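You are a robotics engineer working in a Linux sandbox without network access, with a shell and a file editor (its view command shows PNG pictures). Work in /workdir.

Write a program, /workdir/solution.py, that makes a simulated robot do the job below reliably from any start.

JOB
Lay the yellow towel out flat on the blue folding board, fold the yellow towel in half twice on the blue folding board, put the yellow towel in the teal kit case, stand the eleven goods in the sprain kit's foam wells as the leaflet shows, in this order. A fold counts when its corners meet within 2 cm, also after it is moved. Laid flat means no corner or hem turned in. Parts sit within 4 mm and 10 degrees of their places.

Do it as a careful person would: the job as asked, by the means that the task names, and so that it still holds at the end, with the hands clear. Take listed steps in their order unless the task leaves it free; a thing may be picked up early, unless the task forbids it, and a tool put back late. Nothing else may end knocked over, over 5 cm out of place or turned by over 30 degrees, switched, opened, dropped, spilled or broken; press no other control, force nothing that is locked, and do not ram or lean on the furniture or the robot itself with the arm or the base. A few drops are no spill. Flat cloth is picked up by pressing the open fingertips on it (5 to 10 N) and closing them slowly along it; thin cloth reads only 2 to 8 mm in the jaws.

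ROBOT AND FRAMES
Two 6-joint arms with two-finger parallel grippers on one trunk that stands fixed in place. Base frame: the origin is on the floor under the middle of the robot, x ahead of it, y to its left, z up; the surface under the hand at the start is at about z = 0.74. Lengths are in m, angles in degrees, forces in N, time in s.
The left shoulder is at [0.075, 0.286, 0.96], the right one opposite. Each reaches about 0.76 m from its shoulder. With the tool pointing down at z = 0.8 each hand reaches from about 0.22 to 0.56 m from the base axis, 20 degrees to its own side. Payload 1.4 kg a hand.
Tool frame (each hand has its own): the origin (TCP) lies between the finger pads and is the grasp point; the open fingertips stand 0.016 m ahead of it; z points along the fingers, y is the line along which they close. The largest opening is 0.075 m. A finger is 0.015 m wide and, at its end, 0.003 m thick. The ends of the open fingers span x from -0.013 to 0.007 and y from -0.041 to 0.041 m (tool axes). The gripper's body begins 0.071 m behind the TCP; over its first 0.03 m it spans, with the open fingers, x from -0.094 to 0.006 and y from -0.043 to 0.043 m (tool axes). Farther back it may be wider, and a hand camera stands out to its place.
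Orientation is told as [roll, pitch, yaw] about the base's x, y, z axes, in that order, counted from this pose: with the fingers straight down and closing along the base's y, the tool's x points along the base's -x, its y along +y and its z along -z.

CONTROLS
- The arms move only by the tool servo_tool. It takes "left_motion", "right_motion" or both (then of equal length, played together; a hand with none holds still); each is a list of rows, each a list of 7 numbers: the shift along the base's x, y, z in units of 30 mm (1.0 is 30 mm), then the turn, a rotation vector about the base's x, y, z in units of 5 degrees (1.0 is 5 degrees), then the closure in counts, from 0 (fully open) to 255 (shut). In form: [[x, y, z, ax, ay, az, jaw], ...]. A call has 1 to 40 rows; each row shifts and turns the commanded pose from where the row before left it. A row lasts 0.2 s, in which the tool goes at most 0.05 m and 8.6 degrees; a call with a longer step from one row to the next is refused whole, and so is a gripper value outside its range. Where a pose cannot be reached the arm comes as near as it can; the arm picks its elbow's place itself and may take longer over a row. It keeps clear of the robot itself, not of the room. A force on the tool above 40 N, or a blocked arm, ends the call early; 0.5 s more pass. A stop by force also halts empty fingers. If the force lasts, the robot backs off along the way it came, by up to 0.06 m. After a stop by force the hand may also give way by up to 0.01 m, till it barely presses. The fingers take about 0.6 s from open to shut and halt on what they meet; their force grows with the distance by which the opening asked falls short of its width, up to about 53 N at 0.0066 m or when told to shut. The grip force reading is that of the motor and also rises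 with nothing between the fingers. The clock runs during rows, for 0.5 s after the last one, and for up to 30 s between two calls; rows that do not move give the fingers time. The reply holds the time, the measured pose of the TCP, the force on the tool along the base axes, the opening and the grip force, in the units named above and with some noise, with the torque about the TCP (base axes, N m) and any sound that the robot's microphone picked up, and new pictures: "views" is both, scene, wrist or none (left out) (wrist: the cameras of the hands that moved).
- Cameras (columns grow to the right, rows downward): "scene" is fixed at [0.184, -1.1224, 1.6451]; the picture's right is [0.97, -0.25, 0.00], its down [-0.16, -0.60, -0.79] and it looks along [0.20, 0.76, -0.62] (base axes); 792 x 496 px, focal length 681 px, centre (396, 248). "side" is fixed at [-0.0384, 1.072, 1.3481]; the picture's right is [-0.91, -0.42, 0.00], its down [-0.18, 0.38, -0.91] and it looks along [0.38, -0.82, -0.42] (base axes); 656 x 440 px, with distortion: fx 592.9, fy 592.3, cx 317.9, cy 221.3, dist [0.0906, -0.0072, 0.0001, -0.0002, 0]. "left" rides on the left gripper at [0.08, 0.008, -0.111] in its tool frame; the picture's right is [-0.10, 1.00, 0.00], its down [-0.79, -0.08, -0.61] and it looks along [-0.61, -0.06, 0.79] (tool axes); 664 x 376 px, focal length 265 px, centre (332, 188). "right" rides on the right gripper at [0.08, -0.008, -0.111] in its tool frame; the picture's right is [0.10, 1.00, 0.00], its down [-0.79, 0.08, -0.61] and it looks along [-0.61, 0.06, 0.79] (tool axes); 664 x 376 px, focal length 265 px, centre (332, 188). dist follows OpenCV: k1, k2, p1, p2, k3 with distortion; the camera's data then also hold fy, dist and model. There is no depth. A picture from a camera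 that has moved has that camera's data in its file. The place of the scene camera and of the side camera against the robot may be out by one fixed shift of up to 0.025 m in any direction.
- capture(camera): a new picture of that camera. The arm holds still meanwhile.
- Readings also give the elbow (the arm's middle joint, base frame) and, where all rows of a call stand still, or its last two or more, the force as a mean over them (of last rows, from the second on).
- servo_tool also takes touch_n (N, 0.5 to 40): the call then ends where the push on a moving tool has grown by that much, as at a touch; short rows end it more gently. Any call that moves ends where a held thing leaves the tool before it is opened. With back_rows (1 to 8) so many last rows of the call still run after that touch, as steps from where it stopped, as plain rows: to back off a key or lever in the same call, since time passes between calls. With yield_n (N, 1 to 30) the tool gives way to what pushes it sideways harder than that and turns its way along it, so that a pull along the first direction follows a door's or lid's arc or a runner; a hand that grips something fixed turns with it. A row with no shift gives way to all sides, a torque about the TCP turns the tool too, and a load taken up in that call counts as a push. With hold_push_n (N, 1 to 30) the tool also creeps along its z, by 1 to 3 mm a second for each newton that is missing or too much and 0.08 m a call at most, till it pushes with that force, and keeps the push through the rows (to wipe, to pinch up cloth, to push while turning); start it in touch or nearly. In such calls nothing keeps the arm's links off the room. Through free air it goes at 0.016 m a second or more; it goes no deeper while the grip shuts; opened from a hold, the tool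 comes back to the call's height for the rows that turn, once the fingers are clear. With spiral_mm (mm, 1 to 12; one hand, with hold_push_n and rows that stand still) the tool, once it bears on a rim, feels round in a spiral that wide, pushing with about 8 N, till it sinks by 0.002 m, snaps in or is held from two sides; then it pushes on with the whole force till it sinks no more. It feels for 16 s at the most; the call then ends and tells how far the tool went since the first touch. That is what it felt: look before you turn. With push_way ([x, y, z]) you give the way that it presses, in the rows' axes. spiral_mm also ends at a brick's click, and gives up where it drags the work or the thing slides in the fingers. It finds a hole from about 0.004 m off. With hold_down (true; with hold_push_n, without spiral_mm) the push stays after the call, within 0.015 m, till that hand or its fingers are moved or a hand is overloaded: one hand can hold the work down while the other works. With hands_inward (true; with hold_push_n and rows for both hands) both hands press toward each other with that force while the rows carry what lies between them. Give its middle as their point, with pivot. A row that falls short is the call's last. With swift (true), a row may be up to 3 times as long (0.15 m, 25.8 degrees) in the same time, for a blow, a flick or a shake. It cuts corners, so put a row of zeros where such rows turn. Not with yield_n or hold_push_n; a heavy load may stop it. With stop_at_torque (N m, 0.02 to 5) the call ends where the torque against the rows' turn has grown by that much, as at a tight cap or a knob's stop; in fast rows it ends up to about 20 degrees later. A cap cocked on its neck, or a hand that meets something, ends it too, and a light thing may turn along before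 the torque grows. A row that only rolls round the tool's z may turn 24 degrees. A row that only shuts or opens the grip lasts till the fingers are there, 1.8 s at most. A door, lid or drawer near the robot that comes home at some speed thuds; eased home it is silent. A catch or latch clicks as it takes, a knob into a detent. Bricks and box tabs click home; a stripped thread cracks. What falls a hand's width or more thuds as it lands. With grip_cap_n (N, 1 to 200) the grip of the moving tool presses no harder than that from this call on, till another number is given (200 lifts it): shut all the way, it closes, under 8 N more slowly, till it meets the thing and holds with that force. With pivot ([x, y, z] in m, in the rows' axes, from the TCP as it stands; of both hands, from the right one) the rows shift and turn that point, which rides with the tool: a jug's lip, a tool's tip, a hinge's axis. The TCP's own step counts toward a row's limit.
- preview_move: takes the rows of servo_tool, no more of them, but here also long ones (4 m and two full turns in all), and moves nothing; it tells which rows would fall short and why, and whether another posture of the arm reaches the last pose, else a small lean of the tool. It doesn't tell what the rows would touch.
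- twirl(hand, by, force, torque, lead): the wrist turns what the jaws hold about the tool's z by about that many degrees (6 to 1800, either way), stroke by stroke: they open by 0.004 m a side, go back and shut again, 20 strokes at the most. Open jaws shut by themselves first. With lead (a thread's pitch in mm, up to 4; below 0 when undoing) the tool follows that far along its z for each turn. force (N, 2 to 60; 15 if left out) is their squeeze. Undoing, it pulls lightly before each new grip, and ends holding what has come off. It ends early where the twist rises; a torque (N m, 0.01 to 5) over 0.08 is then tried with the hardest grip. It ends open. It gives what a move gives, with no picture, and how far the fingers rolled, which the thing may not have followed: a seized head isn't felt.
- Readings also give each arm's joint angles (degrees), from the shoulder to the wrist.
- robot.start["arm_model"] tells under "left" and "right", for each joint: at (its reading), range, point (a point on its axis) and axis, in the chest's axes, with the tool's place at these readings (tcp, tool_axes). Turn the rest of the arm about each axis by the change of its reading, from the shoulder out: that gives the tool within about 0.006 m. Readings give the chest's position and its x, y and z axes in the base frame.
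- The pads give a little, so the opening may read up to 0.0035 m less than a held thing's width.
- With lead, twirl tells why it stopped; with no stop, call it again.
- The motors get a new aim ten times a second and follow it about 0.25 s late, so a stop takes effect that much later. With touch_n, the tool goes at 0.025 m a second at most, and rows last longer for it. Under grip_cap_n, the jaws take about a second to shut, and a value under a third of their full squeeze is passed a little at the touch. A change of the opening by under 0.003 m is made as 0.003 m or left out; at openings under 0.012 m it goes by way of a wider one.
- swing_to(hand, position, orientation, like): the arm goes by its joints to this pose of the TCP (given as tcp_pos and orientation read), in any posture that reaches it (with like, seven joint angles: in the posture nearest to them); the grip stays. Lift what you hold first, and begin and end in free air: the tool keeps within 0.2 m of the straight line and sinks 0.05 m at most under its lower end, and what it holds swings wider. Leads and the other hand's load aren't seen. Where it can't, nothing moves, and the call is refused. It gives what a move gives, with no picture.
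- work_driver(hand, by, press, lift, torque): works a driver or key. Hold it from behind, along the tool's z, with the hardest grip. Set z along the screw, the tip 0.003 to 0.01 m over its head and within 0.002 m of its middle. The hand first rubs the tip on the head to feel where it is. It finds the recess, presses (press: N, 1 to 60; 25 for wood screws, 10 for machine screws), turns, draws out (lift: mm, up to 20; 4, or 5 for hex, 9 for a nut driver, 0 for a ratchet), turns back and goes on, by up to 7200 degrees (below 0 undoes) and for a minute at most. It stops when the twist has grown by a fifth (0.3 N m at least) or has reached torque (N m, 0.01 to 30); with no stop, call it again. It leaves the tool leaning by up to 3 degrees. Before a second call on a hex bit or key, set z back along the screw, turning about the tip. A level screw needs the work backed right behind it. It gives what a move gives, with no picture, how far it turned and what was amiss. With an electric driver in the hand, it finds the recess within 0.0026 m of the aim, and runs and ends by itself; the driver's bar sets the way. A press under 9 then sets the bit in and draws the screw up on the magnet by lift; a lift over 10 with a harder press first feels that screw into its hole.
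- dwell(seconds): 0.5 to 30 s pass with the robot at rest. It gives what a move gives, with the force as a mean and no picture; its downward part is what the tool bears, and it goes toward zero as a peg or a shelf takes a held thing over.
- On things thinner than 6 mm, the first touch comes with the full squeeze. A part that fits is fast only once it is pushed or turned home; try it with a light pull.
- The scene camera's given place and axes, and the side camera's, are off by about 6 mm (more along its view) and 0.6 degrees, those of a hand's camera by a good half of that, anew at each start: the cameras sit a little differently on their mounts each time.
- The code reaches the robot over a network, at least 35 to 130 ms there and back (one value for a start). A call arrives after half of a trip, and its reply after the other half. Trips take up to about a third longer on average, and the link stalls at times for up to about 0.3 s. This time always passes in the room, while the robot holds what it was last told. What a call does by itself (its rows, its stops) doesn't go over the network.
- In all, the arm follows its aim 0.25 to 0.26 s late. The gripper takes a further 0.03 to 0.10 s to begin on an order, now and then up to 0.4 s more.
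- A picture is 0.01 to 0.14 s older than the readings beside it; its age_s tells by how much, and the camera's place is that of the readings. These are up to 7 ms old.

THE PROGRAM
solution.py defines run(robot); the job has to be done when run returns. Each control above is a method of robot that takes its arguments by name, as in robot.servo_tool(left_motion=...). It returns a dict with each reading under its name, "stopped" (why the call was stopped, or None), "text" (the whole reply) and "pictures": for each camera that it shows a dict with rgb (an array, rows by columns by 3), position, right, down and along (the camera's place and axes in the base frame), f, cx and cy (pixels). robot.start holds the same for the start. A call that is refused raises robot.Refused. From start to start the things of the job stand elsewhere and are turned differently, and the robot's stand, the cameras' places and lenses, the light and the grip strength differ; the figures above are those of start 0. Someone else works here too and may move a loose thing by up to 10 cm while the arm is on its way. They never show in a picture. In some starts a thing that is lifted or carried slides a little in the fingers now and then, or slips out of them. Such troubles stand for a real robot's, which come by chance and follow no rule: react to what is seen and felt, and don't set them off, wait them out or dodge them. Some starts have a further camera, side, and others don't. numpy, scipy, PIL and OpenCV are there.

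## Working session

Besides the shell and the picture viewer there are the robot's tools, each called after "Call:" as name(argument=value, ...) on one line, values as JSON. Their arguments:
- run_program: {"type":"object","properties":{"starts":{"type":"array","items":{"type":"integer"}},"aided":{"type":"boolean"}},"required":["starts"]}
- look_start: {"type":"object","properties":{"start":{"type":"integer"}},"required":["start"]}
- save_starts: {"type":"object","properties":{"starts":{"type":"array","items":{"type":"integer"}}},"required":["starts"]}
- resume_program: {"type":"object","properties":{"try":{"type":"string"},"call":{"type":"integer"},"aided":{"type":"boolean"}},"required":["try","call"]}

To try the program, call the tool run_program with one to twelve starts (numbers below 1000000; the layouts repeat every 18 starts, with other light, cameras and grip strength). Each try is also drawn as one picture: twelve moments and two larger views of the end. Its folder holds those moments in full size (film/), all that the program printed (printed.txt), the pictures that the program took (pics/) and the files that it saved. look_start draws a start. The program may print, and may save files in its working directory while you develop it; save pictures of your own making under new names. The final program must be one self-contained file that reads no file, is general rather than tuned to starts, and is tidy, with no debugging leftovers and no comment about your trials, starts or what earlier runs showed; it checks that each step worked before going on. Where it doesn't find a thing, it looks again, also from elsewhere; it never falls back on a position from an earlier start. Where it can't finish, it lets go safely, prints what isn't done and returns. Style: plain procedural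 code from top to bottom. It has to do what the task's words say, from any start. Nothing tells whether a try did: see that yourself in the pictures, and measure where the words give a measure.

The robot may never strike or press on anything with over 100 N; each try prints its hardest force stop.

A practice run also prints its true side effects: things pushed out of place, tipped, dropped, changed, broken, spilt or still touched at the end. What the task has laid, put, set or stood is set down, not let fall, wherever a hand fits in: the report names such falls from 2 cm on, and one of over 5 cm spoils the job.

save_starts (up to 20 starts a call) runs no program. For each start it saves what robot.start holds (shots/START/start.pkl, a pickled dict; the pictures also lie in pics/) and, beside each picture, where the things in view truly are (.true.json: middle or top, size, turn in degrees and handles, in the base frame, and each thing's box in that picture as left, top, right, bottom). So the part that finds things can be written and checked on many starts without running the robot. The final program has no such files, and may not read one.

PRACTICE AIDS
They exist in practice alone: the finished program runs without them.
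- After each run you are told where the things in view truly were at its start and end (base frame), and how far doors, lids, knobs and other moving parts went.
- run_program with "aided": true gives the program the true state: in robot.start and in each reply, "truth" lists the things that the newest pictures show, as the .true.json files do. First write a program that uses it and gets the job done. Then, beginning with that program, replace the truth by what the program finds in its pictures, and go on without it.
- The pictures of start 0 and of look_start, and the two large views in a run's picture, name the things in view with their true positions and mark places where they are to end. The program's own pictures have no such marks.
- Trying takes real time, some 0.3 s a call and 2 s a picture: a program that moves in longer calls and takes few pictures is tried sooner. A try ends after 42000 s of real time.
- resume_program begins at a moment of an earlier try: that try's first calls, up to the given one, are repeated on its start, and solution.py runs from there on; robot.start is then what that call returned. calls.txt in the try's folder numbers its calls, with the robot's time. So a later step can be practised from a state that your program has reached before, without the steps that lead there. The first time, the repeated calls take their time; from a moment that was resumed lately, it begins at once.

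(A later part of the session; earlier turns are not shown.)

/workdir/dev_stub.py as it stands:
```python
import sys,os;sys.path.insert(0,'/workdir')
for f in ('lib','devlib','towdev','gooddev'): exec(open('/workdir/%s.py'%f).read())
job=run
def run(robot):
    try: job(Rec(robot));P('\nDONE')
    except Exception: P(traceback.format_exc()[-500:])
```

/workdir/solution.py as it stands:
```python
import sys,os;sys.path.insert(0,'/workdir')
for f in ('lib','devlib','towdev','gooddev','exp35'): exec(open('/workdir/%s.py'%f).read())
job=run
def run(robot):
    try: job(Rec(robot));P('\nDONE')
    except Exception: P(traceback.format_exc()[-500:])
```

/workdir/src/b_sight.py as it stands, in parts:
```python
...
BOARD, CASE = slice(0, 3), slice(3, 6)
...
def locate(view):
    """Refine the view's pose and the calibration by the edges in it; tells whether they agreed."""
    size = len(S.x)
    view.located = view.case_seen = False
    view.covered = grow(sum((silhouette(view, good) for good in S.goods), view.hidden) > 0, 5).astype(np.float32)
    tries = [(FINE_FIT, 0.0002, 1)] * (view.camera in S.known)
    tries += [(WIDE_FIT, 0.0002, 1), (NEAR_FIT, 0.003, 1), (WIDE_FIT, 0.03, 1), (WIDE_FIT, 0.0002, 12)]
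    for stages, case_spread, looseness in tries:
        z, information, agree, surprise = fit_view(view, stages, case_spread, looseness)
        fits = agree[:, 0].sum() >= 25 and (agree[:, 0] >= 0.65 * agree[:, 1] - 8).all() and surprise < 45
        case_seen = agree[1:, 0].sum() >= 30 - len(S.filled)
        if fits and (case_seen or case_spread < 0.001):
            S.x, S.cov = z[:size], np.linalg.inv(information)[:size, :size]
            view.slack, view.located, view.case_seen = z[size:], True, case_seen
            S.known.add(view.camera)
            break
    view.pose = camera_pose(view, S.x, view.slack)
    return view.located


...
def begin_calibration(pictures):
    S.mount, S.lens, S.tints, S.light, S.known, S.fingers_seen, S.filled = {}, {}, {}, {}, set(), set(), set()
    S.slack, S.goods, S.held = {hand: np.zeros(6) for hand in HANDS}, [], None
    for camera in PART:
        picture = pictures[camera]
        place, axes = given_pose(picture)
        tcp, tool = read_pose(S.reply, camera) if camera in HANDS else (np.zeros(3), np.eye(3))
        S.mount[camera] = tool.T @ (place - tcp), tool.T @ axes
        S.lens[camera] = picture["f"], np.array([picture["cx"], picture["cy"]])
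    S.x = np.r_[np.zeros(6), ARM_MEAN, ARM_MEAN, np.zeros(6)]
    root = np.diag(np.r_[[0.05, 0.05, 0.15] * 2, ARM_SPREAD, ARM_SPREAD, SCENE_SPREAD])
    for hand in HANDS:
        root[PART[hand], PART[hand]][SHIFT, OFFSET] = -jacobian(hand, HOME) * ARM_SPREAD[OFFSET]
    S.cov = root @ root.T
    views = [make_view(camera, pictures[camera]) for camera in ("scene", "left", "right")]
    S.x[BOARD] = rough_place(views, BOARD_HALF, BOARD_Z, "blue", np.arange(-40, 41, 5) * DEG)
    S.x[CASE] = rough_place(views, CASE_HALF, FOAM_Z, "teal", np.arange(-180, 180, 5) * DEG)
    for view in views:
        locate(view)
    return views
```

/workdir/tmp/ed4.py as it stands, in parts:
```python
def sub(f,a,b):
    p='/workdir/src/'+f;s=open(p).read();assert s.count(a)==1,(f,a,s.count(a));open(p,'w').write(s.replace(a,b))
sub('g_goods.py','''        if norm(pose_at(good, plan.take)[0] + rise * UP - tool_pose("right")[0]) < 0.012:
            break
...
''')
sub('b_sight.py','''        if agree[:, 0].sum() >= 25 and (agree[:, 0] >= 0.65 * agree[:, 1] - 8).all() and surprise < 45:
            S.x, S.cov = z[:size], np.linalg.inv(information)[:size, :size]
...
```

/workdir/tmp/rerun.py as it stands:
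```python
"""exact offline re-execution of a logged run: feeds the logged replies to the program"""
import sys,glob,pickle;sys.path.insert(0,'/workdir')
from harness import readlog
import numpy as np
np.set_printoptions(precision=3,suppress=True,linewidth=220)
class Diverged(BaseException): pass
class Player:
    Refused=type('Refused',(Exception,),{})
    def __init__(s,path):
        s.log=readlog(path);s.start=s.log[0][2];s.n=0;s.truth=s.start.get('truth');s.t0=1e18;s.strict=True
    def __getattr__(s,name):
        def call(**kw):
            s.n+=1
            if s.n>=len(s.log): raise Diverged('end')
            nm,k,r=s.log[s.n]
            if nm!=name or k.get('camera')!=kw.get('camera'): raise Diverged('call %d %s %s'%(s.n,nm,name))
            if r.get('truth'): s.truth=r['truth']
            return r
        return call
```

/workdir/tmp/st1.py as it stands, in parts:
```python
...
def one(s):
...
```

View /workdir/tmp/a.png

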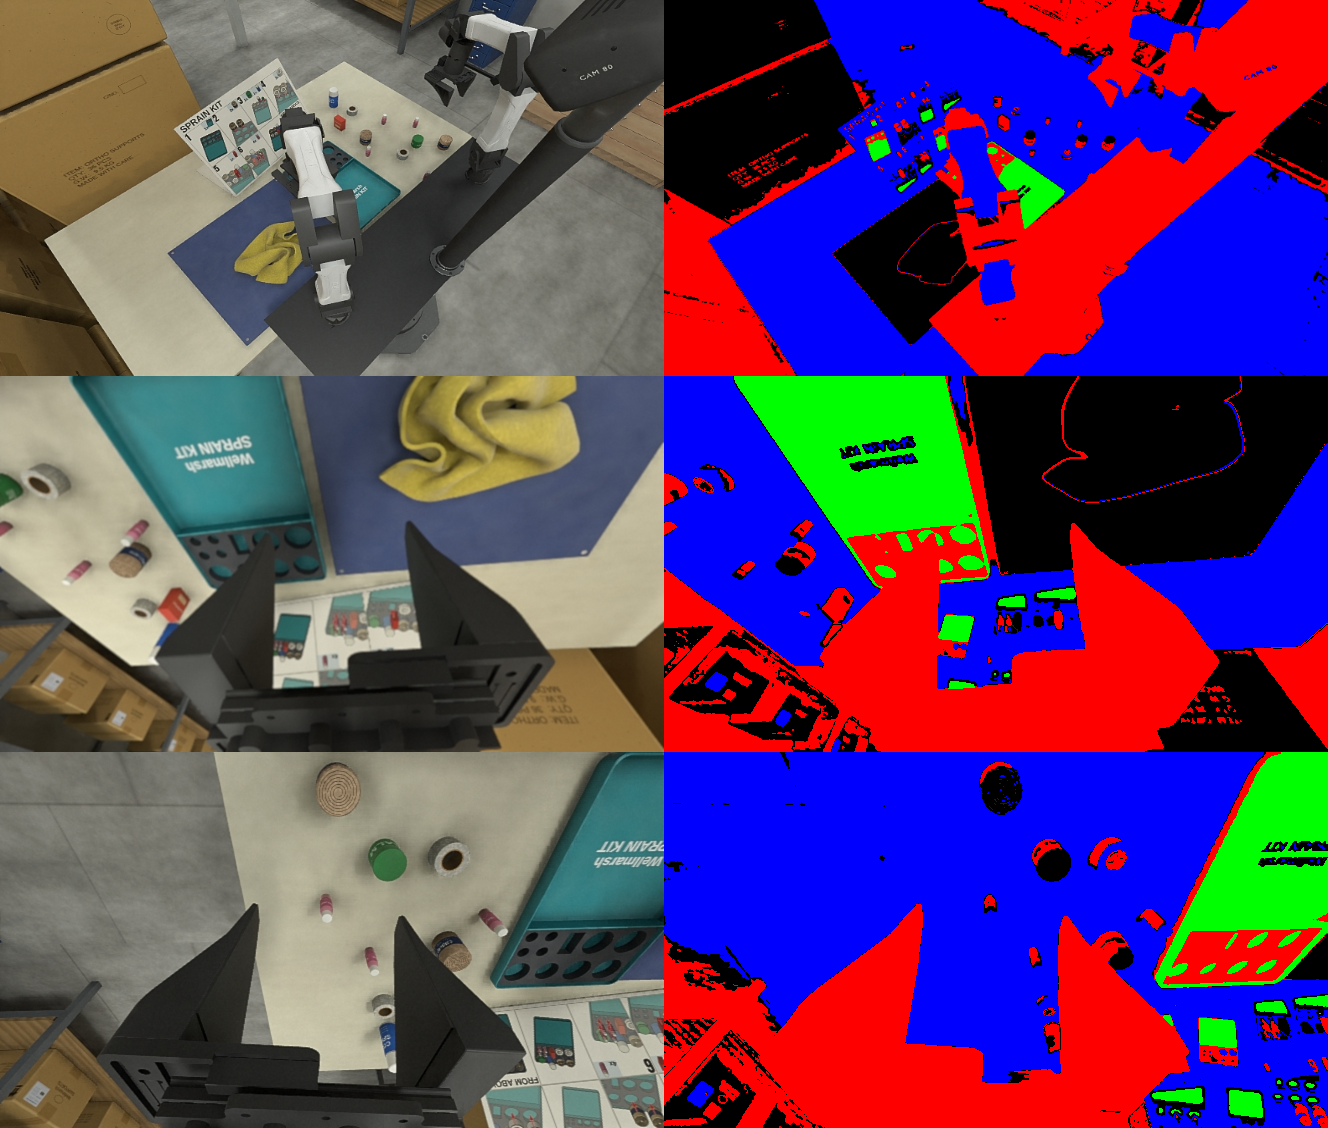

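```bash
cd /workdir; cat > tmp/ed5.py <<'E'
exec(open('/workdir/tmp/ed4.py').read().split("sub('g_goods")[0])
sub('b_sight.py','''"teal", np.arange(-180, 180, 5) * DEG)''','''"teal", np.arange(-80, 81, 5) * DEG)''')
sub('b_sight.py','''        case_seen = agree[1:, 0].sum() >= 30 - len(S.filled)
        if fits and (case_seen or case_spread < 0.001):
            S.x, S.cov = z[:size], np.linalg.inv(information)[:size, :size]
            view.slack, view.located, view.case_seen = z[size:], True, case_seen
''','''        on_case = agree[1:, 0].sum()
        if fits and (on_case >= 15 or case_spread < 0.001):
            S.x, S.cov = z[:size], np.linalg.inv(information)[:size, :size]
            view.slack, view.located, view.case_seen = z[size:], True, on_case >= 30 - len(S.filled)
''')
E
python3 tmp/ed5.py
cat > tmp/r7.py <<'E'
import os;os.environ['OMP_NUM_THREADS']=os.environ['OPENBLAS_NUM_THREADS']='1'
exec(open('/workdir/tmp/rerun.py').read())
exec(''.join(open(f).read() for f in sorted(glob.glob('/workdir/src/[a-y]_*.py'))))
cv2.setNumThreads(1)
old=fit_view;LOG=[]
def fit_view(view,stages,cs,lo):
    r=old(view,stages,cs,lo);LOG.append((cs,lo,r[2].tolist(),round(r[3]),(r[0][CASE]-S.x[CASE])));return r
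oldl=locate
def locate(view):
    LOG.clear();r=oldl(view);N[0]+=1;N[1]+=r
    l=LOG[-1]
    if r and (l[0]>.001 or l[1]>1): print('  ',rb.n,view.camera,'ACCEPT',l,'first',LOG[0][2],flush=True)
    for l in LOG[:-1]:
        a=np.array(l[2])
        if l[0]>.001 and a[:,0].sum()>=25 and (a[:,0]>=.65*a[:,1]-8).all() and l[3]<45: print('  ',rb.n,view.camera,'gated',l,'first',LOG[0][2],flush=True)
    return r
for a in sys.argv[1:]:
    r_,s=a.split(':');rb=Player(f'/workdir/runs/{r_}_start{s}/log.pkl');N=[0,0]
    if r_>='029': pack_towel=lambda:None
    try: run(rb);e='finished'
    except Diverged as x: e=x
    print(a,e,len(rb.log),N,flush=True)
E
(python3 tmp/r7.py 028:65 028:66 028:68 028:69 028:70 028:71 > tmp/o1.txt 2>&1 &  python3 tmp/r7.py 035:693 035:787 035:675 035:676 035:667 > tmp/o2.txt 2>&1; wait); cat tmp/o1.txt tmp/o2.txt
```

```text
Traceback (most recent call last):
  File "/workdir/tmp/r7.py", line 18, in <module>
    r_,s=a.split(':');rb=Player(f'/workdir/runs/{r_}_start{s}/log.pkl');N=[0,0]
                         ~~~~~~^^^^^^^^^^^^^^^^^^^^^^^^^^^^^^^^^^^^^^^^
  File "<string>", line 10, in __init__
  File "/workdir/harness.py", line 17, in readlog
    with open(path,'rb') as f:
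         ~~~~^^^^^^^^^^^
FileNotFoundError: [Errno 2] No such file or directory: '/workdir/runs/028_start65/log.pkl'
   246 right ACCEPT (0.0002, 12, [[24, 27], [2, 2], [0, 0]], 0, array([ 0.,  0., -0.])) first [[23, 27], [1, 2], [0, 0]]
   246 right gated (0.03, 1, [[23, 27], [2, 2], [0, 0]], 0, array([-0.007, -0.005, -0.   ])) first [[23, 27], [1, 2], [0, 0]]
035:693 call 255 servo_tool capture 275 [67, 49]
   11 right ACCEPT (0.0002, 12, [[29, 29], [0, 0], [0, 0]], 0, array([-0., -0., -0.])) first [[24, 24], [0, 0], [0, 0]]
035:787 call 15 capture servo_tool 177 [9, 9]
   17 right ACCEPT (0.03, 1, [[26, 26], [3, 15], [60, 73]], 2, array([-0.   ,  0.   , -0.001])) first [[26, 26], [1, 15], [60, 73]]
035:675 finished 212 [59, 49]
   97 right ACCEPT (0.003, 1, [[2, 2], [0, 1], [23, 27]], 1, array([ 0.001, -0.001, -0.004])) first [[1, 1], [0, 1], [23, 27]]
   260 right ACCEPT (0.0002, 12, [[19, 19], [11, 11], [0, 0]], 0, array([ 0., -0., -0.])) first [[16, 17], [6, 7], [0, 0]]
   260 right gated (0.03, 1, [[16, 17], [9, 9], [5, 8]], 1, array([-0.001,  0.008, -0.011])) first [[16, 17], [6, 7], [0, 0]]
035:676 call 262 capture servo_tool 264 [75, 58]
   203 right ACCEPT (0.0002, 12, [[25, 25], [0, 0], [0, 1]], 0, array([-0.,  0.,  0.])) first [[24, 24], [0, 0], [0, 0]]
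035:667 finished 209 [57, 49]
```

```bash
cd /workdir; cp dev_stub.py solution.py; cat towdev.py | head -60; python3 - <<'E'
exec(open('/workdir/tmp/st1.py').read().split("if __name__")[0])
for s in (213,5,10,1012): r=one(s);print(s,r['loc'],r['ec'],r['ey'],r['false'])
E
python3 tmp/dry.py 3 12 2>&1 | tail -4; python3 tmp/dryg.py 3 13 2>&1 | tail -4
```

```text
# dev wrappers for the towel: log every survey / pinch / miss with the truth. Logging never raises.
import re,contextlib
LIMIT=[125*60]
@contextlib.contextmanager
def safe():
    try: yield
    except Exception: P('DEVERR',traceback.format_exc()[-300:].replace('\n',' '))
def slim(v): return dict(camera=v.camera,rgb=v.rgb.astype(np.uint8),pose=v.pose,f=v.f,centre=v.centre,hidden=v.hidden>0,located=getattr(v,'located',0),gain=(cv2.GaussianBlur(v.rgb,(0,0),.7)[100,300]+2)/v.shade[100,300])
def xygap():
    C=corners_true();D=norm((C[:,None]-C)[...,:2])*1000;return np.sort(D[np.triu_indices(4,1)]).round().astype(int)
def CT(): return ((corners_true()-[0,0,.746])*1000).round().astype(int).tolist()
def wrapper(name):
    def deco(f):
        old=globals()[name];globals()[name]=lambda *a,**k:f(old,*a,**k)
    return deco
DEV=SimpleNamespace(stage=-1,n=0,flip=None,mid=[])
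@wrapper('survey_towel')
def _(old,hand,points,layers=1,wanted=None):
    if wanted is None and layers==1 and time.time()-S.robot.t0>LIMIT[0]: raise Stuck('dev time')
    shape=old(hand,points,layers,wanted)
    with safe():
        T=true_towel();NOTE[0]+=1;tag=('tail' if hand=='right' else 'apex') if wanted else 'bay' if layers==4 and shape.outline[:,1].mean()<S.x[BOARD][1]-.2 else 'L%d'%layers
        r=cv2.minAreaRect(shape.outline.astype(np.float32))
        P('\n[%s m%d c%d t%d r%d sp%.2f/%s v%s]'%(tag,NOTE[0],S.robot.n,S.reply['clock'],(time.time()-S.robot.t0)/60,shape.spread,T['lies_open'],''.join(str(int(v.located)) for v in shape.views)),*((xygap()[[1,5]],CT(),np.round(r[1],3)) if layers>1 else ()))
        cv2.imwrite('m%02d.png'%NOTE[0],map_image(shape,[c.point for c in corners_of(shape) if c.clean],T,'%d.%d %s %s'%(start_no(),NOTE[0],tag,T['lies_open']))[...,::-1])
        if wanted is None:
            extra=[]
            if False:
                for i in (2,1)[:1+(layers==2)]:
                    c=four_corners(shape)[i].point
                    with safe(): extra.append(slim(look_at('left',at_height(patch(c,.04),BOARD_Z+.015),BOARD_Z+.085,[])))
            pickle.dump(dict(views=[slim(v) for v in shape.views],extra=extra,T=T,x=S.x,layers=layers,size=getattr(S,'size',None)),open('s%02d.pkl'%NOTE[0],'wb'));snapshot('snap%03d.pkl'%S.robot.n) if layers>1 or shape.spread>.94 else 0
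    return shape
@wrapper('press_and_close')
def _(old,grips):
    old(grips)
    with safe(): P('close',*['%s %.1f t%d s%d,%d z%d'%(h[0],opening(h)*1000,np.arccos(-g.pose[1][2,2])/DEG,*to_frame(np.r_[g.spot,heading_of(g.inward)],g.tip)*1000,(g.tip[2]-BOARD_Z)*1000) for h,g in grips.items()])
@wrapper('pinch')
def _(old,grips):
    with safe(): P('before',CT())
    old(grips)
    with safe(): S.robot.capture(camera='scene');P('after',CT());P('held',*['%s %.1f d%s'%(h[0],opening(h)*1000,np.sort((norm(corners_true()-tip_of(h))*1000).round().astype(int))[:2]) for h in grips])
@wrapper('give_up_grips')
def _(old):
    DEV.flip=None
    with safe():
        if sys.exc_info()[1]: P('MISSED',sys.exc_info()[1],(S.reply['stopped'] or '')[:70],re.findall(r'out of reach[^\n]*',S.reply['text'])[:1],[opening(h) for h in HANDS])
    old()
@wrapper('flip')
def _(old,grips,goals,layers,offset):
    with safe(): P('flip',layers,[(h[0],(g.corner*1000).round(),((g.spot-g.corner)*1000).round(),(goals[h].point*1000).round()) for h,g in grips.items()])
    DEV.flip=goals;DEV.mid=[];old(grips,goals,layers,offset)
@wrapper('let_go')
def _(old,hands,sweep=(0,0)):
    if DEV.flip:
        with safe(): S.robot.capture(camera='scene')
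        with safe(): P('end',[(h[0],(tip_of(h)*1000).round(),(DEV.flip[h].point*1000).round()) for h in hands if h in DEV.flip],CT())
        P('mid',DEV.mid);DEV.flip=None
    old(hands,sweep)
@wrapper('corner_in')
213 011 [-0.01 -0.72] 0.2819578128656936 []
5 011 [ 0.77 -2.03] 1.215838242760397 []
10 011 [-1.4  0.5] -0.05575457536211378 []
1012 011 [-0.89 -1.95] 0.44820671728528483 []
3 240 12 [L1 t7 [tail t32 [apex t9 [L1 t20t9 [L1 t18t9 [L2 t9 [L4 t13 [bay DONE 
12 248 13 [L1 t7 [tail t9 [apex t9 [L1 t9t9 [L1 t9t9 [L2 t9 [L4 t13 [bay DONE 
9via t-12 c0.2 g49 #177 see [3,2,0]0/0 w16 |11 ? |11 ? in =>  ok +1 ? t321 r0 
10via t-17 c0.5 g54 #194 see [3,2,0]0/0 w16 |11 ? |11 ? in =>  ok  ? t340 r0 => box ok +1 ? t348 r0 => via ok +1 ? t351 r0 => jar ok +1 ? t352 r0 
DONE
 25.39900493621826
```

Call:
run_program(starts=[112,113,114,115,116,117,118,119,120,121,122,123], aided=true)

```text
start 112: the program ran to its end; ended at 1549 s after 670 calls; force stops 0; side effects: none; picture: runs/040_start112/film.png
truly, at the start (base frame, m): yellow towel middle [0.395, 0.272, 0.763], its own corners [[0.387, 0.357, 0.749], [0.334, 0.247, 0.749], [0.462, 0.127, 0.749], [0.454, 0.323, 0.749]], 46% lying open; blue folding board top [0.405, 0.25, 0.746], turned -90.0 degrees; teal kit case top [0.306, -0.077, 0.744], turned -92.0 degrees; teal kit case middle [0.369, -0.079, 0.752], turned -92.0 degrees; beige crepe bandage middle [0.325, -0.295, 0.765], turned 122.0 degrees; beige crepe bandage middle [0.508, -0.339, 0.765], turned -109.0 degrees; blue spray can middle [0.382, -0.46, 0.785], turned -139.0 degrees; green balm jar middle [0.579, -0.245, 0.76], turned 69.0 degrees; white strapping roll middle [0.578, -0.456, 0.752], turned -117.0 degrees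; white strapping roll middle [0.403, -0.375, 0.752], turned 60.0 degrees; red plaster box middle [0.239, -0.337, 0.767], turned 135.0 degrees; pink saline vial middle [0.337, -0.406, 0.766], turned 150.0 degrees; pink saline vial middle [0.277, -0.49, 0.766], turned -40.0 degrees; pink saline vial middle [0.662, -0.318, 0.766], turned 133.0 degrees; pink saline vial middle [0.643, -0.359, 0.766], turned 125.0 degrees
truly, at the end (base frame, m): yellow towel middle [0.306, -0.078, 0.757], its own corners [[0.378, -0.028, 0.771], [0.388, -0.018, 0.761], [0.38, -0.016, 0.752], [0.38, -0.018, 0.747]], 25% lying open; blue folding board top [0.405, 0.25, 0.746], turned -90.0 degrees; teal kit case top [0.306, -0.077, 0.744], turned -92.0 degrees; teal kit case middle [0.369, -0.079, 0.752], turned -92.0 degrees; beige crepe bandage middle [0.505, -0.005, 0.769], turned 120.0 degrees; beige crepe bandage middle [0.504, -0.058, 0.769], turned -112.0 degrees; blue spray can middle [0.502, -0.111, 0.789], turned -142.0 degrees; green balm jar middle [0.501, -0.162, 0.764], turned 67.0 degrees; white strapping roll middle [0.446, -0.058, 0.756], turned -159.0 degrees; white strapping roll middle [0.448, -0.004, 0.756], turned 96.0 degrees; red plaster box middle [0.444, -0.101, 0.771], turned -93.0 degrees; pink saline vial middle [0.457, -0.14, 0.77], turned 179.0 degrees; pink saline vial middle [0.456, -0.171, 0.77], turned -4.0 degrees; pink saline vial middle [0.426, -0.17, 0.77], turned 139.0 degrees; pink saline vial middle [0.428, -0.139, 0.77], turned 131.0 degrees
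   call 35 stopped: stopped in row 5 (left hand): the held thing left the tool; the commanded pose is now the measured one

start 113: the program ran to its end; ended at 2059 s after 850 calls; force stops 0; side effects: none; picture: runs/040_start113/film.png
truly, at the start (base frame, m): yellow towel middle [0.378, 0.231, 0.763], its own corners [[0.373, 0.321, 0.749], [0.329, 0.204, 0.749], [0.368, 0.112, 0.772], [0.458, 0.285, 0.749]], 34% lying open; blue folding board top [0.405, 0.2, 0.746], turned -90.0 degrees; teal kit case top [0.312, -0.127, 0.744], turned -90.0 degrees; teal kit case middle [0.375, -0.127, 0.752], turned -90.0 degrees; beige crepe bandage middle [0.223, -0.321, 0.765], turned 98.0 degrees; beige crepe bandage middle [0.442, -0.366, 0.765], turned -90.0 degrees; blue spray can middle [0.548, -0.344, 0.785], turned -57.0 degrees; green balm jar middle [0.308, -0.521, 0.76], turned 176.0 degrees; white strapping roll middle [0.318, -0.329, 0.752], turned -147.0 degrees; white strapping roll middle [0.393, -0.298, 0.752], turned -165.0 degrees; red plaster box middle [0.549, -0.423, 0.767], turned -6.0 degrees; pink saline vial middle [0.255, -0.459, 0.766], turned -81.0 degrees; pink saline vial middle [0.497, -0.354, 0.766], turned 143.0 degrees; pink saline vial middle [0.583, -0.271, 0.766], turned -25.0 degrees; pink saline vial middle [0.632, -0.263, 0.766], turned 38.0 degrees
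truly, at the end (base frame, m): yellow towel middle [0.314, -0.122, 0.756], its own corners [[0.373, -0.047, 0.762], [0.369, -0.059, 0.768], [0.382, -0.053, 0.747], [0.381, -0.047, 0.753]], 26% lying open; blue folding board top [0.405, 0.2, 0.746], turned -90.0 degrees; teal kit case top [0.312, -0.127, 0.744], turned -90.0 degrees; teal kit case middle [0.375, -0.127, 0.752], turned -90.0 degrees; beige crepe bandage middle [0.509, -0.101, 0.769], turned -38.0 degrees; beige crepe bandage middle [0.508, -0.048, 0.769], turned -91.0 degrees; blue spray can middle [0.51, -0.155, 0.789], turned -57.0 degrees; green balm jar middle [0.508, -0.206, 0.764], turned 176.0 degrees; white strapping roll middle [0.45, -0.103, 0.756], turned -118.0 degrees; white strapping roll middle [0.45, -0.049, 0.756], turned -143.0 degrees; red plaster box middle [0.45, -0.144, 0.771], turned 90.0 degrees; pink saline vial middle [0.466, -0.184, 0.77], turned -29.0 degrees; pink saline vial middle [0.465, -0.215, 0.77], turned 142.0 degrees; pink saline vial middle [0.436, -0.185, 0.77], turned -24.0 degrees; pink saline vial middle [0.436, -0.216, 0.77], turned 39.0 degrees
   call 147 stopped: stopped in row 3 (left hand): the held thing left the tool; the commanded pose is now the measured one
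   call 149 stopped: stopped in row 5 (left hand): the held thing left the tool; the commanded pose is now the measured one
   call 288 stopped: stopped in row 3 (left hand): the held thing left the tool; the commanded pose is now the measured one

start 114: the program ran to its end; ended at 1078 s after 507 calls; force stops 0; side effects: none; picture: runs/040_start114/film.png
truly, at the start (base frame, m): yellow towel middle [0.496, 0.319, 0.767], its own corners [[0.468, 0.394, 0.749], [0.47, 0.284, 0.749], [0.556, 0.2, 0.796], [0.539, 0.406, 0.749]], 37% lying open; blue folding board top [0.455, 0.3, 0.746], turned -90.0 degrees; teal kit case top [0.424, -0.032, 0.744], turned -90.0 degrees; teal kit case middle [0.487, -0.032, 0.752], turned -90.0 degrees; beige crepe bandage middle [0.486, -0.387, 0.765], turned 67.0 degrees; beige crepe bandage middle [0.61, -0.195, 0.765], turned -18.0 degrees; blue spray can middle [0.571, -0.401, 0.785], turned -25.0 degrees; green balm jar middle [0.379, -0.392, 0.76], turned 169.0 degrees; white strapping roll middle [0.435, -0.207, 0.752], turned -123.0 degrees; white strapping roll middle [0.338, -0.23, 0.752], turned -73.0 degrees; red plaster box middle [0.603, -0.313, 0.767], turned 149.0 degrees; pink saline vial middle [0.314, -0.359, 0.766], turned 30.0 degrees; pink saline vial middle [0.506, -0.25, 0.766], turned -140.0 degrees; pink saline vial middle [0.53, -0.301, 0.766], turned -74.0 degrees; pink saline vial middle [0.427, -0.281, 0.766], turned 111.0 degrees
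truly, at the end (base frame, m): yellow towel middle [0.417, -0.024, 0.757], its own corners [[0.482, 0.047, 0.747], [0.495, 0.012, 0.752], [0.473, 0.056, 0.764], [0.48, 0.053, 0.752]], 27% lying open; blue folding board top [0.455, 0.3, 0.746], turned -90.0 degrees; teal kit case top [0.424, -0.032, 0.744], turned -90.0 degrees; teal kit case middle [0.487, -0.032, 0.752], turned -90.0 degrees; beige crepe bandage middle [0.621, -0.005, 0.769], turned 64.0 degrees; beige crepe bandage middle [0.622, 0.049, 0.769], turned 41.0 degrees; blue spray can middle [0.623, -0.059, 0.789], turned -28.0 degrees; green balm jar middle [0.621, -0.112, 0.764], turned 170.0 degrees; white strapping roll middle [0.561, -0.006, 0.756], turned -124.0 degrees; white strapping roll middle [0.564, 0.049, 0.756], turned -69.0 degrees; red plaster box middle [0.563, -0.049, 0.771], turned 90.0 degrees; pink saline vial middle [0.579, -0.121, 0.77], turned 6.0 degrees; pink saline vial middle [0.549, -0.121, 0.77], turned -140.0 degrees; pink saline vial middle [0.549, -0.09, 0.77], turned -74.0 degrees; pink saline vial middle [0.579, -0.089, 0.77], turned 110.0 degrees

start 115: the program ran to its end; ended at 2042 s after 817 calls; force stops 0; side effects: none; picture: runs/040_start115/film.png
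truly, at the start (base frame, m): yellow towel middle [0.38, 0.325, 0.766], its own corners [[0.336, 0.399, 0.749], [0.36, 0.285, 0.748], [0.507, 0.227, 0.749], [0.407, 0.405, 0.749]], 41% lying open; blue folding board top [0.355, 0.35, 0.746], turned -90.0 degrees; teal kit case top [0.284, 0.028, 0.744], turned -90.0 degrees; teal kit case middle [0.347, 0.028, 0.752], turned -90.0 degrees; beige crepe bandage middle [0.25, -0.212, 0.765], turned -116.0 degrees; beige crepe bandage middle [0.402, -0.32, 0.765], turned -118.0 degrees; blue spray can middle [0.465, -0.296, 0.785], turned 175.0 degrees; green balm jar middle [0.314, -0.315, 0.76], turned 150.0 degrees; white strapping roll middle [0.436, -0.15, 0.752], turned 137.0 degrees; white strapping roll middle [0.214, -0.31, 0.752], turned -73.0 degrees; red plaster box middle [0.566, -0.17, 0.767], turned 71.0 degrees; pink saline vial middle [0.293, -0.134, 0.766], turned 149.0 degrees; pink saline vial middle [0.59, -0.059, 0.766], turned -1.0 degrees; pink saline vial middle [0.511, -0.292, 0.766], turned 131.0 degrees; pink saline vial middle [0.512, -0.169, 0.766], turned -13.0 degrees
truly, at the end (base frame, m): yellow towel middle [0.354, 0.415, 0.759], its own corners [[0.326, 0.282, 0.749], [0.421, 0.384, 0.761], [0.329, 0.449, 0.777], [0.347, 0.283, 0.764]], 36% lying open; blue folding board top [0.355, 0.35, 0.746], turned -90.0 degrees; teal kit case top [0.284, 0.028, 0.744], turned -90.0 degrees; teal kit case middle [0.347, 0.028, 0.752], turned -90.0 degrees; beige crepe bandage middle [0.25, -0.212, 0.765], turned -116.0 degrees; beige crepe bandage middle [0.402, -0.32, 0.765], turned -118.0 degrees; blue spray can middle [0.465, -0.296, 0.785], turned 175.0 degrees; green balm jar middle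 [0.314, -0.315, 0.76], turned 150.0 degrees; white strapping roll middle [0.436, -0.15, 0.752], turned 137.0 degrees; white strapping roll middle [0.214, -0.31, 0.752], turned -73.0 degrees; red plaster box middle [0.566, -0.17, 0.767], turned 71.0 degrees; pink saline vial middle [0.293, -0.134, 0.766], turned 149.0 degrees; pink saline vial middle [0.59, -0.059, 0.766], turned -1.0 degrees; pink saline vial middle [0.511, -0.292, 0.766], turned 131.0 degrees; pink saline vial middle [0.512, -0.169, 0.766], turned -13.0 degrees
   call 17 stopped: stopped in row 5 (left hand): the held thing left the tool; the commanded pose is now the measured one
   call 161 stopped: stopped in row 4 (left hand): the held thing left the tool; the commanded pose is now the measured one
Not done: folding the towel and putting it in the case and standing the goods in their wells (dev time).

start 116: the program ran to its end; ended at 1929 s after 852 calls; force stops 0; side effects: none; picture: runs/040_start116/film.png
truly, at the start (base frame, m): yellow towel middle [0.353, 0.254, 0.764], its own corners [[0.352, 0.348, 0.749], [0.3, 0.232, 0.749], [0.345, 0.116, 0.749], [0.429, 0.313, 0.749]], 34% lying open; blue folding board top [0.355, 0.25, 0.746], turned -90.0 degrees; teal kit case top [0.275, -0.091, 0.744], turned -89.0 degrees; teal kit case middle [0.337, -0.09, 0.752], turned -89.0 degrees; beige crepe bandage middle [0.226, -0.282, 0.765], turned -110.0 degrees; beige crepe bandage middle [0.297, -0.349, 0.765], turned -16.0 degrees; blue spray can middle [0.568, -0.32, 0.785], turned -39.0 degrees; green balm jar middle [0.461, -0.493, 0.76], turned 81.0 degrees; white strapping roll middle [0.334, -0.453, 0.752], turned 60.0 degrees; white strapping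 roll middle [0.401, -0.396, 0.752], turned 0.0 degrees; red plaster box middle [0.465, -0.293, 0.767], turned 28.0 degrees; pink saline vial middle [0.318, -0.246, 0.766], turned -135.0 degrees; pink saline vial middle [0.4, -0.255, 0.766], turned 14.0 degrees; pink saline vial middle [0.528, -0.235, 0.766], turned 1.0 degrees; pink saline vial middle [0.25, -0.485, 0.766], turned 96.0 degrees
truly, at the end (base frame, m): yellow towel middle [0.279, -0.083, 0.756], its own corners [[0.342, -0.012, 0.755], [0.347, -0.012, 0.76], [0.346, -0.026, 0.775], [0.345, -0.015, 0.747]], 26% lying open; blue folding board top [0.355, 0.25, 0.746], turned -90.0 degrees; teal kit case top [0.275, -0.091, 0.744], turned -89.0 degrees; teal kit case middle [0.337, -0.09, 0.752], turned -89.0 degrees; beige crepe bandage middle [0.471, -0.06, 0.769], turned 125.0 degrees; beige crepe bandage middle [0.469, -0.007, 0.769], turned -16.0 degrees; blue spray can middle [0.474, -0.114, 0.789], turned -38.0 degrees; green balm jar middle [0.474, -0.164, 0.764], turned 82.0 degrees; white strapping roll middle [0.414, -0.062, 0.756], turned 90.0 degrees; white strapping roll middle [0.411, -0.01, 0.756], turned 43.0 degrees; red plaster box middle [0.413, -0.105, 0.771], turned 91.0 degrees; pink saline vial middle [0.4, -0.177, 0.77], turned -140.0 degrees; pink saline vial middle [0.43, -0.175, 0.77], turned 15.0 degrees; pink saline vial middle [0.429, -0.144, 0.77], turned 17.0 degrees; pink saline vial middle [0.4, -0.146, 0.77], turned 98.0 degrees
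   call 829 stopped: stopped in row 1 (right hand): the held thing left the tool; the commanded pose is now the measured one

start 117: the program ran to its end; ended at 1216 s after 571 calls; force stops 0; side effects: none; picture: runs/040_start117/film.png
truly, at the start (base frame, m): yellow towel middle [0.484, 0.253, 0.764], its own corners [[0.482, 0.336, 0.749], [0.431, 0.223, 0.749], [0.489, 0.122, 0.753], [0.547, 0.31, 0.749]], 35% lying open; blue folding board top [0.455, 0.3, 0.746], turned -90.0 degrees; teal kit case top [0.365, -0.081, 0.744], turned -89.0 degrees; teal kit case middle [0.427, -0.08, 0.752], turned -89.0 degrees; beige crepe bandage middle [0.284, -0.276, 0.765], turned -137.0 degrees; beige crepe bandage middle [0.505, -0.276, 0.765], turned -102.0 degrees; blue spray can middle [0.666, -0.255, 0.785], turned 173.0 degrees; green balm jar middle [0.397, -0.31, 0.76], turned 124.0 degrees; white strapping roll middle [0.585, -0.311, 0.752], turned 12.0 degrees; white strapping roll middle [0.593, -0.402, 0.752], turned 104.0 degrees; red plaster box middle [0.724, -0.347, 0.767], turned -92.0 degrees; pink saline vial middle [0.688, -0.06, 0.766], turned -113.0 degrees; pink saline vial middle [0.564, -0.257, 0.766], turned 85.0 degrees; pink saline vial middle [0.656, -0.126, 0.766], turned 51.0 degrees; pink saline vial middle [0.526, -0.397, 0.766], turned -16.0 degrees
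truly, at the end (base frame, m): yellow towel middle [0.362, -0.077, 0.757], its own corners [[0.421, -0.005, 0.747], [0.426, -0.009, 0.752], [0.426, -0.006, 0.757], [0.43, -0.019, 0.766]], 24% lying open; blue folding board top [0.455, 0.3, 0.746], turned -90.0 degrees; teal kit case top [0.364, -0.081, 0.744], turned -89.0 degrees; teal kit case middle [0.426, -0.08, 0.752], turned -89.0 degrees; beige crepe bandage middle [0.56, -0.052, 0.769], turned -145.0 degrees; beige crepe bandage middle [0.559, 0.001, 0.769], turned -114.0 degrees; blue spray can middle [0.562, -0.106, 0.789], turned 174.0 degrees; green balm jar middle [0.562, -0.159, 0.764], turned 125.0 degrees; white strapping roll middle [0.499, -0.001, 0.756], turned 27.0 degrees; white strapping roll middle [0.502, -0.054, 0.756], turned 81.0 degrees; red plaster box middle [0.502, -0.096, 0.771], turned -89.0 degrees; pink saline vial middle [0.488, -0.168, 0.77], turned -112.0 degrees; pink saline vial middle [0.518, -0.166, 0.77], turned 161.0 degrees; pink saline vial middle [0.489, -0.137, 0.77], turned 15.0 degrees; pink saline vial middle [0.518, -0.135, 0.77], turned 8.0 degrees
   call 79 stopped: stopped in row 16 (left hand): the held thing left the tool; the commanded pose is now the measured one
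   call 202 stopped: stopped in row 8 (right hand): the arm was blocked (hand on something outside); the commanded pose is now the measured one

start 118: the program ran to its end; ended at 687 s after 339 calls; force stops 0; side effects: none; picture: runs/040_start118/film.png
truly, at the start (base frame, m): yellow towel middle [0.434, 0.375, 0.764], its own corners [[0.446, 0.458, 0.749], [0.378, 0.359, 0.748], [0.427, 0.231, 0.765], [0.513, 0.413, 0.75]], 40% lying open; blue folding board top [0.455, 0.35, 0.746], turned -90.0 degrees; teal kit case top [0.391, 0.009, 0.744], turned -92.0 degrees; teal kit case middle [0.453, 0.007, 0.752], turned -92.0 degrees; beige crepe bandage middle [0.329, -0.176, 0.765], turned -111.0 degrees; beige crepe bandage middle [0.737, -0.314, 0.765], turned -101.0 degrees; blue spray can middle [0.495, -0.386, 0.785], turned 24.0 degrees; green balm jar middle [0.537, -0.314, 0.76], turned -156.0 degrees; white strapping roll middle [0.42, -0.219, 0.752], turned -122.0 degrees; white strapping roll middle [0.343, -0.346, 0.752], turned 118.0 degrees; red plaster box middle [0.573, -0.154, 0.767], turned -109.0 degrees; pink saline vial middle [0.486, -0.174, 0.766], turned -161.0 degrees; pink saline vial middle [0.58, -0.253, 0.766], turned -77.0 degrees; pink saline vial middle [0.399, -0.28, 0.766], turned -13.0 degrees; pink saline vial middle [0.597, -0.301, 0.766], turned 36.0 degrees
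truly, at the end (base frame, m): yellow towel middle [0.388, 0.008, 0.758], its own corners [[0.462, 0.076, 0.762], [0.458, 0.063, 0.768], [0.46, 0.068, 0.747], [0.461, 0.072, 0.754]], 25% lying open; blue folding board top [0.455, 0.35, 0.746], turned -90.0 degrees; teal kit case top [0.391, 0.009, 0.744], turned -92.0 degrees; teal kit case middle [0.453, 0.007, 0.752], turned -92.0 degrees; beige crepe bandage middle [0.59, 0.081, 0.769], turned -146.0 degrees; beige crepe bandage middle [0.588, 0.028, 0.769], turned -104.0 degrees; blue spray can middle [0.586, -0.025, 0.789], turned 20.0 degrees; green balm jar middle [0.584, -0.077, 0.764], turned -160.0 degrees; white strapping roll middle [0.531, 0.083, 0.756], turned -125.0 degrees; white strapping roll middle [0.528, 0.03, 0.756], turned 114.0 degrees; red plaster box middle [0.53, -0.014, 0.771], turned -92.0 degrees; pink saline vial middle [0.513, -0.053, 0.77], turned -163.0 degrees; pink saline vial middle [0.542, -0.085, 0.77], turned -72.0 degrees; pink saline vial middle [0.543, -0.054, 0.77], turned -15.0 degrees; pink saline vial middle [0.511, -0.084, 0.77], turned 49.0 degrees

start 119: the program ran to its end; ended at 683 s after 326 calls; force stops 0; side effects: none; picture: runs/040_start119/film.png
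truly, at the start (base frame, m): yellow towel middle [0.378, 0.362, 0.763], its own corners [[0.383, 0.45, 0.749], [0.322, 0.344, 0.748], [0.375, 0.213, 0.773], [0.442, 0.389, 0.749]], 41% lying open; blue folding board top [0.355, 0.3, 0.746], turned -90.0 degrees; teal kit case top [0.261, -0.03, 0.744], turned -92.0 degrees; teal kit case middle [0.324, -0.032, 0.752], turned -92.0 degrees; beige crepe bandage middle [0.218, -0.318, 0.765], turned 152.0 degrees; beige crepe bandage middle [0.558, -0.207, 0.765], turned -103.0 degrees; blue spray can middle [0.54, -0.282, 0.785], turned -133.0 degrees; green balm jar middle [0.22, -0.4, 0.76], turned -111.0 degrees; white strapping roll middle [0.323, -0.216, 0.752], turned 178.0 degrees; white strapping roll middle [0.356, -0.347, 0.752], turned 10.0 degrees; red plaster box middle [0.404, -0.249, 0.767], turned 78.0 degrees; pink saline vial middle [0.274, -0.325, 0.766], turned 89.0 degrees; pink saline vial middle [0.556, -0.356, 0.766], turned -94.0 degrees; pink saline vial middle [0.424, -0.206, 0.766], turned 92.0 degrees; pink saline vial middle [0.482, -0.22, 0.766], turned 152.0 degrees; leaflet middle [0.73, 0.003, 0.873], turned -91.0 degrees
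truly, at the end (base frame, m): yellow towel middle [0.258, -0.029, 0.757], its own corners [[0.331, 0.039, 0.761], [0.327, 0.027, 0.769], [0.323, 0.035, 0.747], [0.332, 0.036, 0.754]], 26% lying open; blue folding board top [0.355, 0.3, 0.746], turned -90.0 degrees; teal kit case top [0.261, -0.03, 0.744], turned -92.0 degrees; teal kit case middle [0.324, -0.033, 0.752], turned -92.0 degrees; beige crepe bandage middle [0.46, -0.012, 0.769], turned 119.0 degrees; beige crepe bandage middle [0.46, 0.042, 0.769], turned -53.0 degrees; blue spray can middle [0.458, -0.064, 0.789], turned -135.0 degrees; green balm jar middle [0.455, -0.117, 0.764], turned -113.0 degrees; white strapping roll middle [0.4, -0.01, 0.756], turned 175.0 degrees; white strapping roll middle [0.402, 0.043, 0.756], turned 39.0 degrees; red plaster box middle [0.399, -0.052, 0.771], turned 88.0 degrees; pink saline vial middle [0.383, -0.093, 0.77], turned 27.0 degrees; pink saline vial middle [0.382, -0.123, 0.77], turned -87.0 degrees; pink saline vial middle [0.412, -0.092, 0.77], turned 90.0 degrees; pink saline vial middle [0.412, -0.123, 0.77], turned 151.0 degrees

start 120: the program ran to its end; ended at 875 s after 415 calls; force stops 0; side effects: none; picture: runs/040_start120/film.png
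truly, at the start (base frame, m): yellow towel middle [0.428, 0.218, 0.764], its own corners [[0.422, 0.302, 0.749], [0.379, 0.187, 0.749], [0.433, 0.085, 0.76], [0.487, 0.279, 0.749]], 34% lying open; blue folding board top [0.405, 0.25, 0.746], turned -90.0 degrees; teal kit case top [0.353, -0.082, 0.744], turned -95.0 degrees; teal kit case middle [0.415, -0.088, 0.752], turned -95.0 degrees; beige crepe bandage middle [0.273, -0.335, 0.765], turned -30.0 degrees; beige crepe bandage middle [0.363, -0.347, 0.765], turned 2.0 degrees; blue spray can middle [0.586, -0.354, 0.785], turned 73.0 degrees; green balm jar middle [0.376, -0.271, 0.76], turned -166.0 degrees; white strapping roll middle [0.415, -0.428, 0.752], turned 14.0 degrees; white strapping roll middle [0.439, -0.279, 0.752], turned -84.0 degrees; red plaster box middle [0.281, -0.455, 0.767], turned 29.0 degrees; pink saline vial middle [0.497, -0.301, 0.766], turned 160.0 degrees; pink saline vial middle [0.64, -0.319, 0.766], turned 159.0 degrees; pink saline vial middle [0.27, -0.277, 0.766], turned 96.0 degrees; pink saline vial middle [0.49, -0.256, 0.766], turned -85.0 degrees
truly, at the end (base frame, m): yellow towel middle [0.352, -0.073, 0.756], its own corners [[0.423, -0.008, 0.754], [0.426, -0.007, 0.759], [0.423, -0.018, 0.766], [0.425, -0.011, 0.747]], 26% lying open; blue folding board top [0.405, 0.25, 0.746], turned -90.0 degrees; teal kit case top [0.351, -0.082, 0.744], turned -95.0 degrees; teal kit case middle [0.414, -0.088, 0.752], turned -95.0 degrees; beige crepe bandage middle [0.55, -0.074, 0.769], turned -45.0 degrees; beige crepe bandage middle [0.556, -0.021, 0.769], turned -5.0 degrees; blue spray can middle [0.547, -0.128, 0.789], turned 68.0 degrees; green balm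 jar middle [0.54, -0.18, 0.764], turned -171.0 degrees; white strapping roll middle [0.498, -0.017, 0.756], turned 6.0 degrees; white strapping roll middle [0.491, -0.07, 0.756], turned -90.0 degrees; red plaster box middle [0.487, -0.112, 0.771], turned 85.0 degrees; pink saline vial middle [0.47, -0.151, 0.77], turned 155.0 degrees; pink saline vial middle [0.467, -0.182, 0.77], turned 161.0 degrees; pink saline vial middle [0.499, -0.152, 0.77], turned 91.0 degrees; pink saline vial middle [0.496, -0.184, 0.77], turned -90.0 degrees

start 121: the program ran to its end; ended at 1585 s after 718 calls; force stops 0; side effects: none; picture: runs/040_start121/film.png
truly, at the start (base frame, m): yellow towel middle [0.4, 0.268, 0.766], its own corners [[0.416, 0.35, 0.749], [0.349, 0.249, 0.748], [0.385, 0.146, 0.749], [0.476, 0.313, 0.75]], 37% lying open; blue folding board top [0.455, 0.25, 0.746], turned -90.0 degrees; teal kit case top [0.381, -0.102, 0.744], turned -87.0 degrees; teal kit case middle [0.443, -0.098, 0.752], turned -87.0 degrees; beige crepe bandage middle [0.428, -0.355, 0.765], turned 169.0 degrees; beige crepe bandage middle [0.336, -0.297, 0.765], turned -94.0 degrees; blue spray can middle [0.56, -0.351, 0.785], turned -151.0 degrees; green balm jar middle [0.295, -0.361, 0.76], turned -105.0 degrees; white strapping roll middle [0.42, -0.268, 0.752], turned -110.0 degrees; white strapping roll middle [0.518, -0.463, 0.752], turned -44.0 degrees; red plaster box middle [0.773, -0.393, 0.767], turned -15.0 degrees; pink saline vial middle [0.548, -0.252, 0.766], turned -74.0 degrees; pink saline vial middle [0.411, -0.426, 0.766], turned 146.0 degrees; pink saline vial middle [0.64, -0.323, 0.766], turned 37.0 degrees; pink saline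 vial middle [0.476, -0.298, 0.766], turned -127.0 degrees
truly, at the end (base frame, m): yellow towel middle [0.378, -0.103, 0.757], its own corners [[0.437, -0.05, 0.746], [0.446, -0.034, 0.766], [0.444, -0.031, 0.772], [0.442, -0.044, 0.778]], 26% lying open; blue folding board top [0.455, 0.25, 0.746], turned -90.0 degrees; teal kit case top [0.381, -0.102, 0.744], turned -87.0 degrees; teal kit case middle [0.443, -0.099, 0.752], turned -87.0 degrees; beige crepe bandage middle [0.576, -0.065, 0.769], turned 171.0 degrees; beige crepe bandage middle [0.573, -0.012, 0.769], turned -132.0 degrees; blue spray can middle [0.58, -0.118, 0.789], turned -147.0 degrees; green balm jar middle [0.582, -0.171, 0.764], turned -139.0 degrees; white strapping roll middle [0.517, -0.066, 0.756], turned -109.0 degrees; white strapping roll middle [0.513, -0.016, 0.756], turned -34.0 degrees; red plaster box middle [0.519, -0.111, 0.771], turned 93.0 degrees; pink saline vial middle [0.538, -0.151, 0.77], turned -70.0 degrees; pink saline vial middle [0.539, -0.182, 0.77], turned 149.0 degrees; pink saline vial middle [0.509, -0.184, 0.77], turned 41.0 degrees; pink saline vial middle [0.507, -0.153, 0.77], turned -123.0 degrees
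   call 345 stopped: stopped in row 5 (left hand): the held thing left the tool; the commanded pose is now the measured one

start 122: the program ran to its end; ended at 977 s after 407 calls; force stops 0; side effects: none; picture: runs/040_start122/film.png
truly, at the start (base frame, m): yellow towel middle [0.513, 0.331, 0.762], its own corners [[0.508, 0.418, 0.749], [0.456, 0.305, 0.749], [0.606, 0.186, 0.749], [0.596, 0.384, 0.749]], 47% lying open; blue folding board top [0.455, 0.3, 0.746], turned -90.0 degrees; teal kit case top [0.396, -0.038, 0.744], turned -100.0 degrees; teal kit case middle [0.458, -0.049, 0.752], turned -100.0 degrees; beige crepe bandage middle [0.277, -0.23, 0.765], turned -90.0 degrees; beige crepe bandage middle [0.544, -0.308, 0.765], turned 160.0 degrees; blue spray can middle [0.62, -0.284, 0.785], turned -47.0 degrees; green balm jar middle [0.439, -0.439, 0.76], turned 28.0 degrees; white strapping roll middle [0.468, -0.229, 0.752], turned -80.0 degrees; white strapping roll middle [0.325, -0.32, 0.752], turned -125.0 degrees; red plaster box middle [0.532, -0.378, 0.767], turned 97.0 degrees; pink saline vial middle [0.553, -0.232, 0.766], turned 160.0 degrees; pink saline vial middle [0.364, -0.221, 0.766], turned -22.0 degrees; pink saline vial middle [0.415, -0.216, 0.766], turned -179.0 degrees; pink saline vial middle [0.476, -0.292, 0.766], turned 101.0 degrees
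truly, at the end (base frame, m): yellow towel middle [0.395, -0.044, 0.757], its own corners [[0.473, -0.003, 0.773], [0.469, 0.013, 0.747], [0.472, 0.014, 0.754], [0.476, 0.012, 0.762]], 26% lying open; blue folding board top [0.455, 0.3, 0.746], turned -90.0 degrees; teal kit case top [0.397, -0.038, 0.744], turned -100.0 degrees; teal kit case middle [0.458, -0.049, 0.752], turned -100.0 degrees; beige crepe bandage middle [0.606, 0.005, 0.769], turned -128.0 degrees; beige crepe bandage middle [0.595, -0.046, 0.769], turned 148.0 degrees; blue spray can middle [0.691, -0.298, 0.758], turned -101.0 degrees; green balm jar middle [0.577, -0.151, 0.764], turned 17.0 degrees; white strapping roll middle [0.468, -0.229, 0.752], turned -80.0 degrees; white strapping roll middle [0.325, -0.32, 0.752], turned -125.0 degrees; red plaster box middle [0.532, -0.378, 0.767], turned 97.0 degrees; pink saline vial middle [0.553, -0.232, 0.766], turned 160.0 degrees; pink saline vial middle [0.364, -0.221, 0.766], turned -22.0 degrees; pink saline vial middle [0.415, -0.216, 0.766], turned -179.0 degrees; pink saline vial middle [0.476, -0.292, 0.766], turned 101.0 degrees
   call 339 stopped: stopped in row 7 (right hand): the held thing left the tool; the commanded pose is now the measured one
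Not done: standing the goods in their wells (there is no way to take the can).

start 123: the program ran to its end; ended at 1050 s after 499 calls; force stops 0; side effects: none; picture: runs/040_start123/film.png
truly, at the start (base frame, m): yellow towel middle [0.308, 0.282, 0.765], its own corners [[0.291, 0.38, 0.749], [0.263, 0.255, 0.749], [0.355, 0.172, 0.763], [0.352, 0.377, 0.749]], 36% lying open; blue folding board top [0.355, 0.3, 0.746], turned -90.0 degrees; teal kit case top [0.306, -0.038, 0.744], turned -89.0 degrees; teal kit case middle [0.369, -0.037, 0.752], turned -89.0 degrees; beige crepe bandage middle [0.45, -0.248, 0.765], turned 81.0 degrees; beige crepe bandage middle [0.236, -0.427, 0.765], turned 3.0 degrees; blue spray can middle [0.673, -0.307, 0.785], turned 80.0 degrees; green balm jar middle [0.31, -0.366, 0.76], turned 15.0 degrees; white strapping roll middle [0.592, -0.328, 0.752], turned -39.0 degrees; white strapping roll middle [0.309, -0.287, 0.752], turned 47.0 degrees; red plaster box middle [0.568, -0.234, 0.767], turned -89.0 degrees; pink saline vial middle [0.398, -0.203, 0.766], turned -97.0 degrees; pink saline vial middle [0.467, -0.367, 0.766], turned 115.0 degrees; pink saline vial middle [0.373, -0.437, 0.766], turned 175.0 degrees; pink saline vial middle [0.186, -0.257, 0.766], turned -180.0 degrees
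truly, at the end (base frame, m): yellow towel middle [0.31, -0.038, 0.757], its own corners [[0.394, 0.017, 0.762], [0.386, 0.009, 0.774], [0.378, 0.01, 0.747], [0.39, 0.021, 0.753]], 26% lying open; blue folding board top [0.355, 0.3, 0.746], turned -90.0 degrees; teal kit case top [0.306, -0.038, 0.744], turned -89.0 degrees; teal kit case middle [0.369, -0.037, 0.752], turned -89.0 degrees; beige crepe bandage middle [0.501, 0.044, 0.769], turned 82.0 degrees; beige crepe bandage middle [0.502, -0.008, 0.769], turned 18.0 degrees; blue spray can middle [0.504, -0.062, 0.789], turned 82.0 degrees; green balm jar middle [0.504, -0.113, 0.764], turned 16.0 degrees; white strapping roll middle [0.442, 0.044, 0.756], turned 29.0 degrees; white strapping roll middle [0.444, -0.012, 0.756], turned 61.0 degrees; red plaster box middle [0.444, -0.054, 0.771], turned -89.0 degrees; pink saline vial middle [0.46, -0.092, 0.77], turned -96.0 degrees; pink saline vial middle [0.461, -0.123, 0.77], turned 115.0 degrees; pink saline vial middle [0.431, -0.094, 0.77], turned 176.0 degrees; pink saline vial middle [0.431, -0.123, 0.77], turned -140.0 degrees
```

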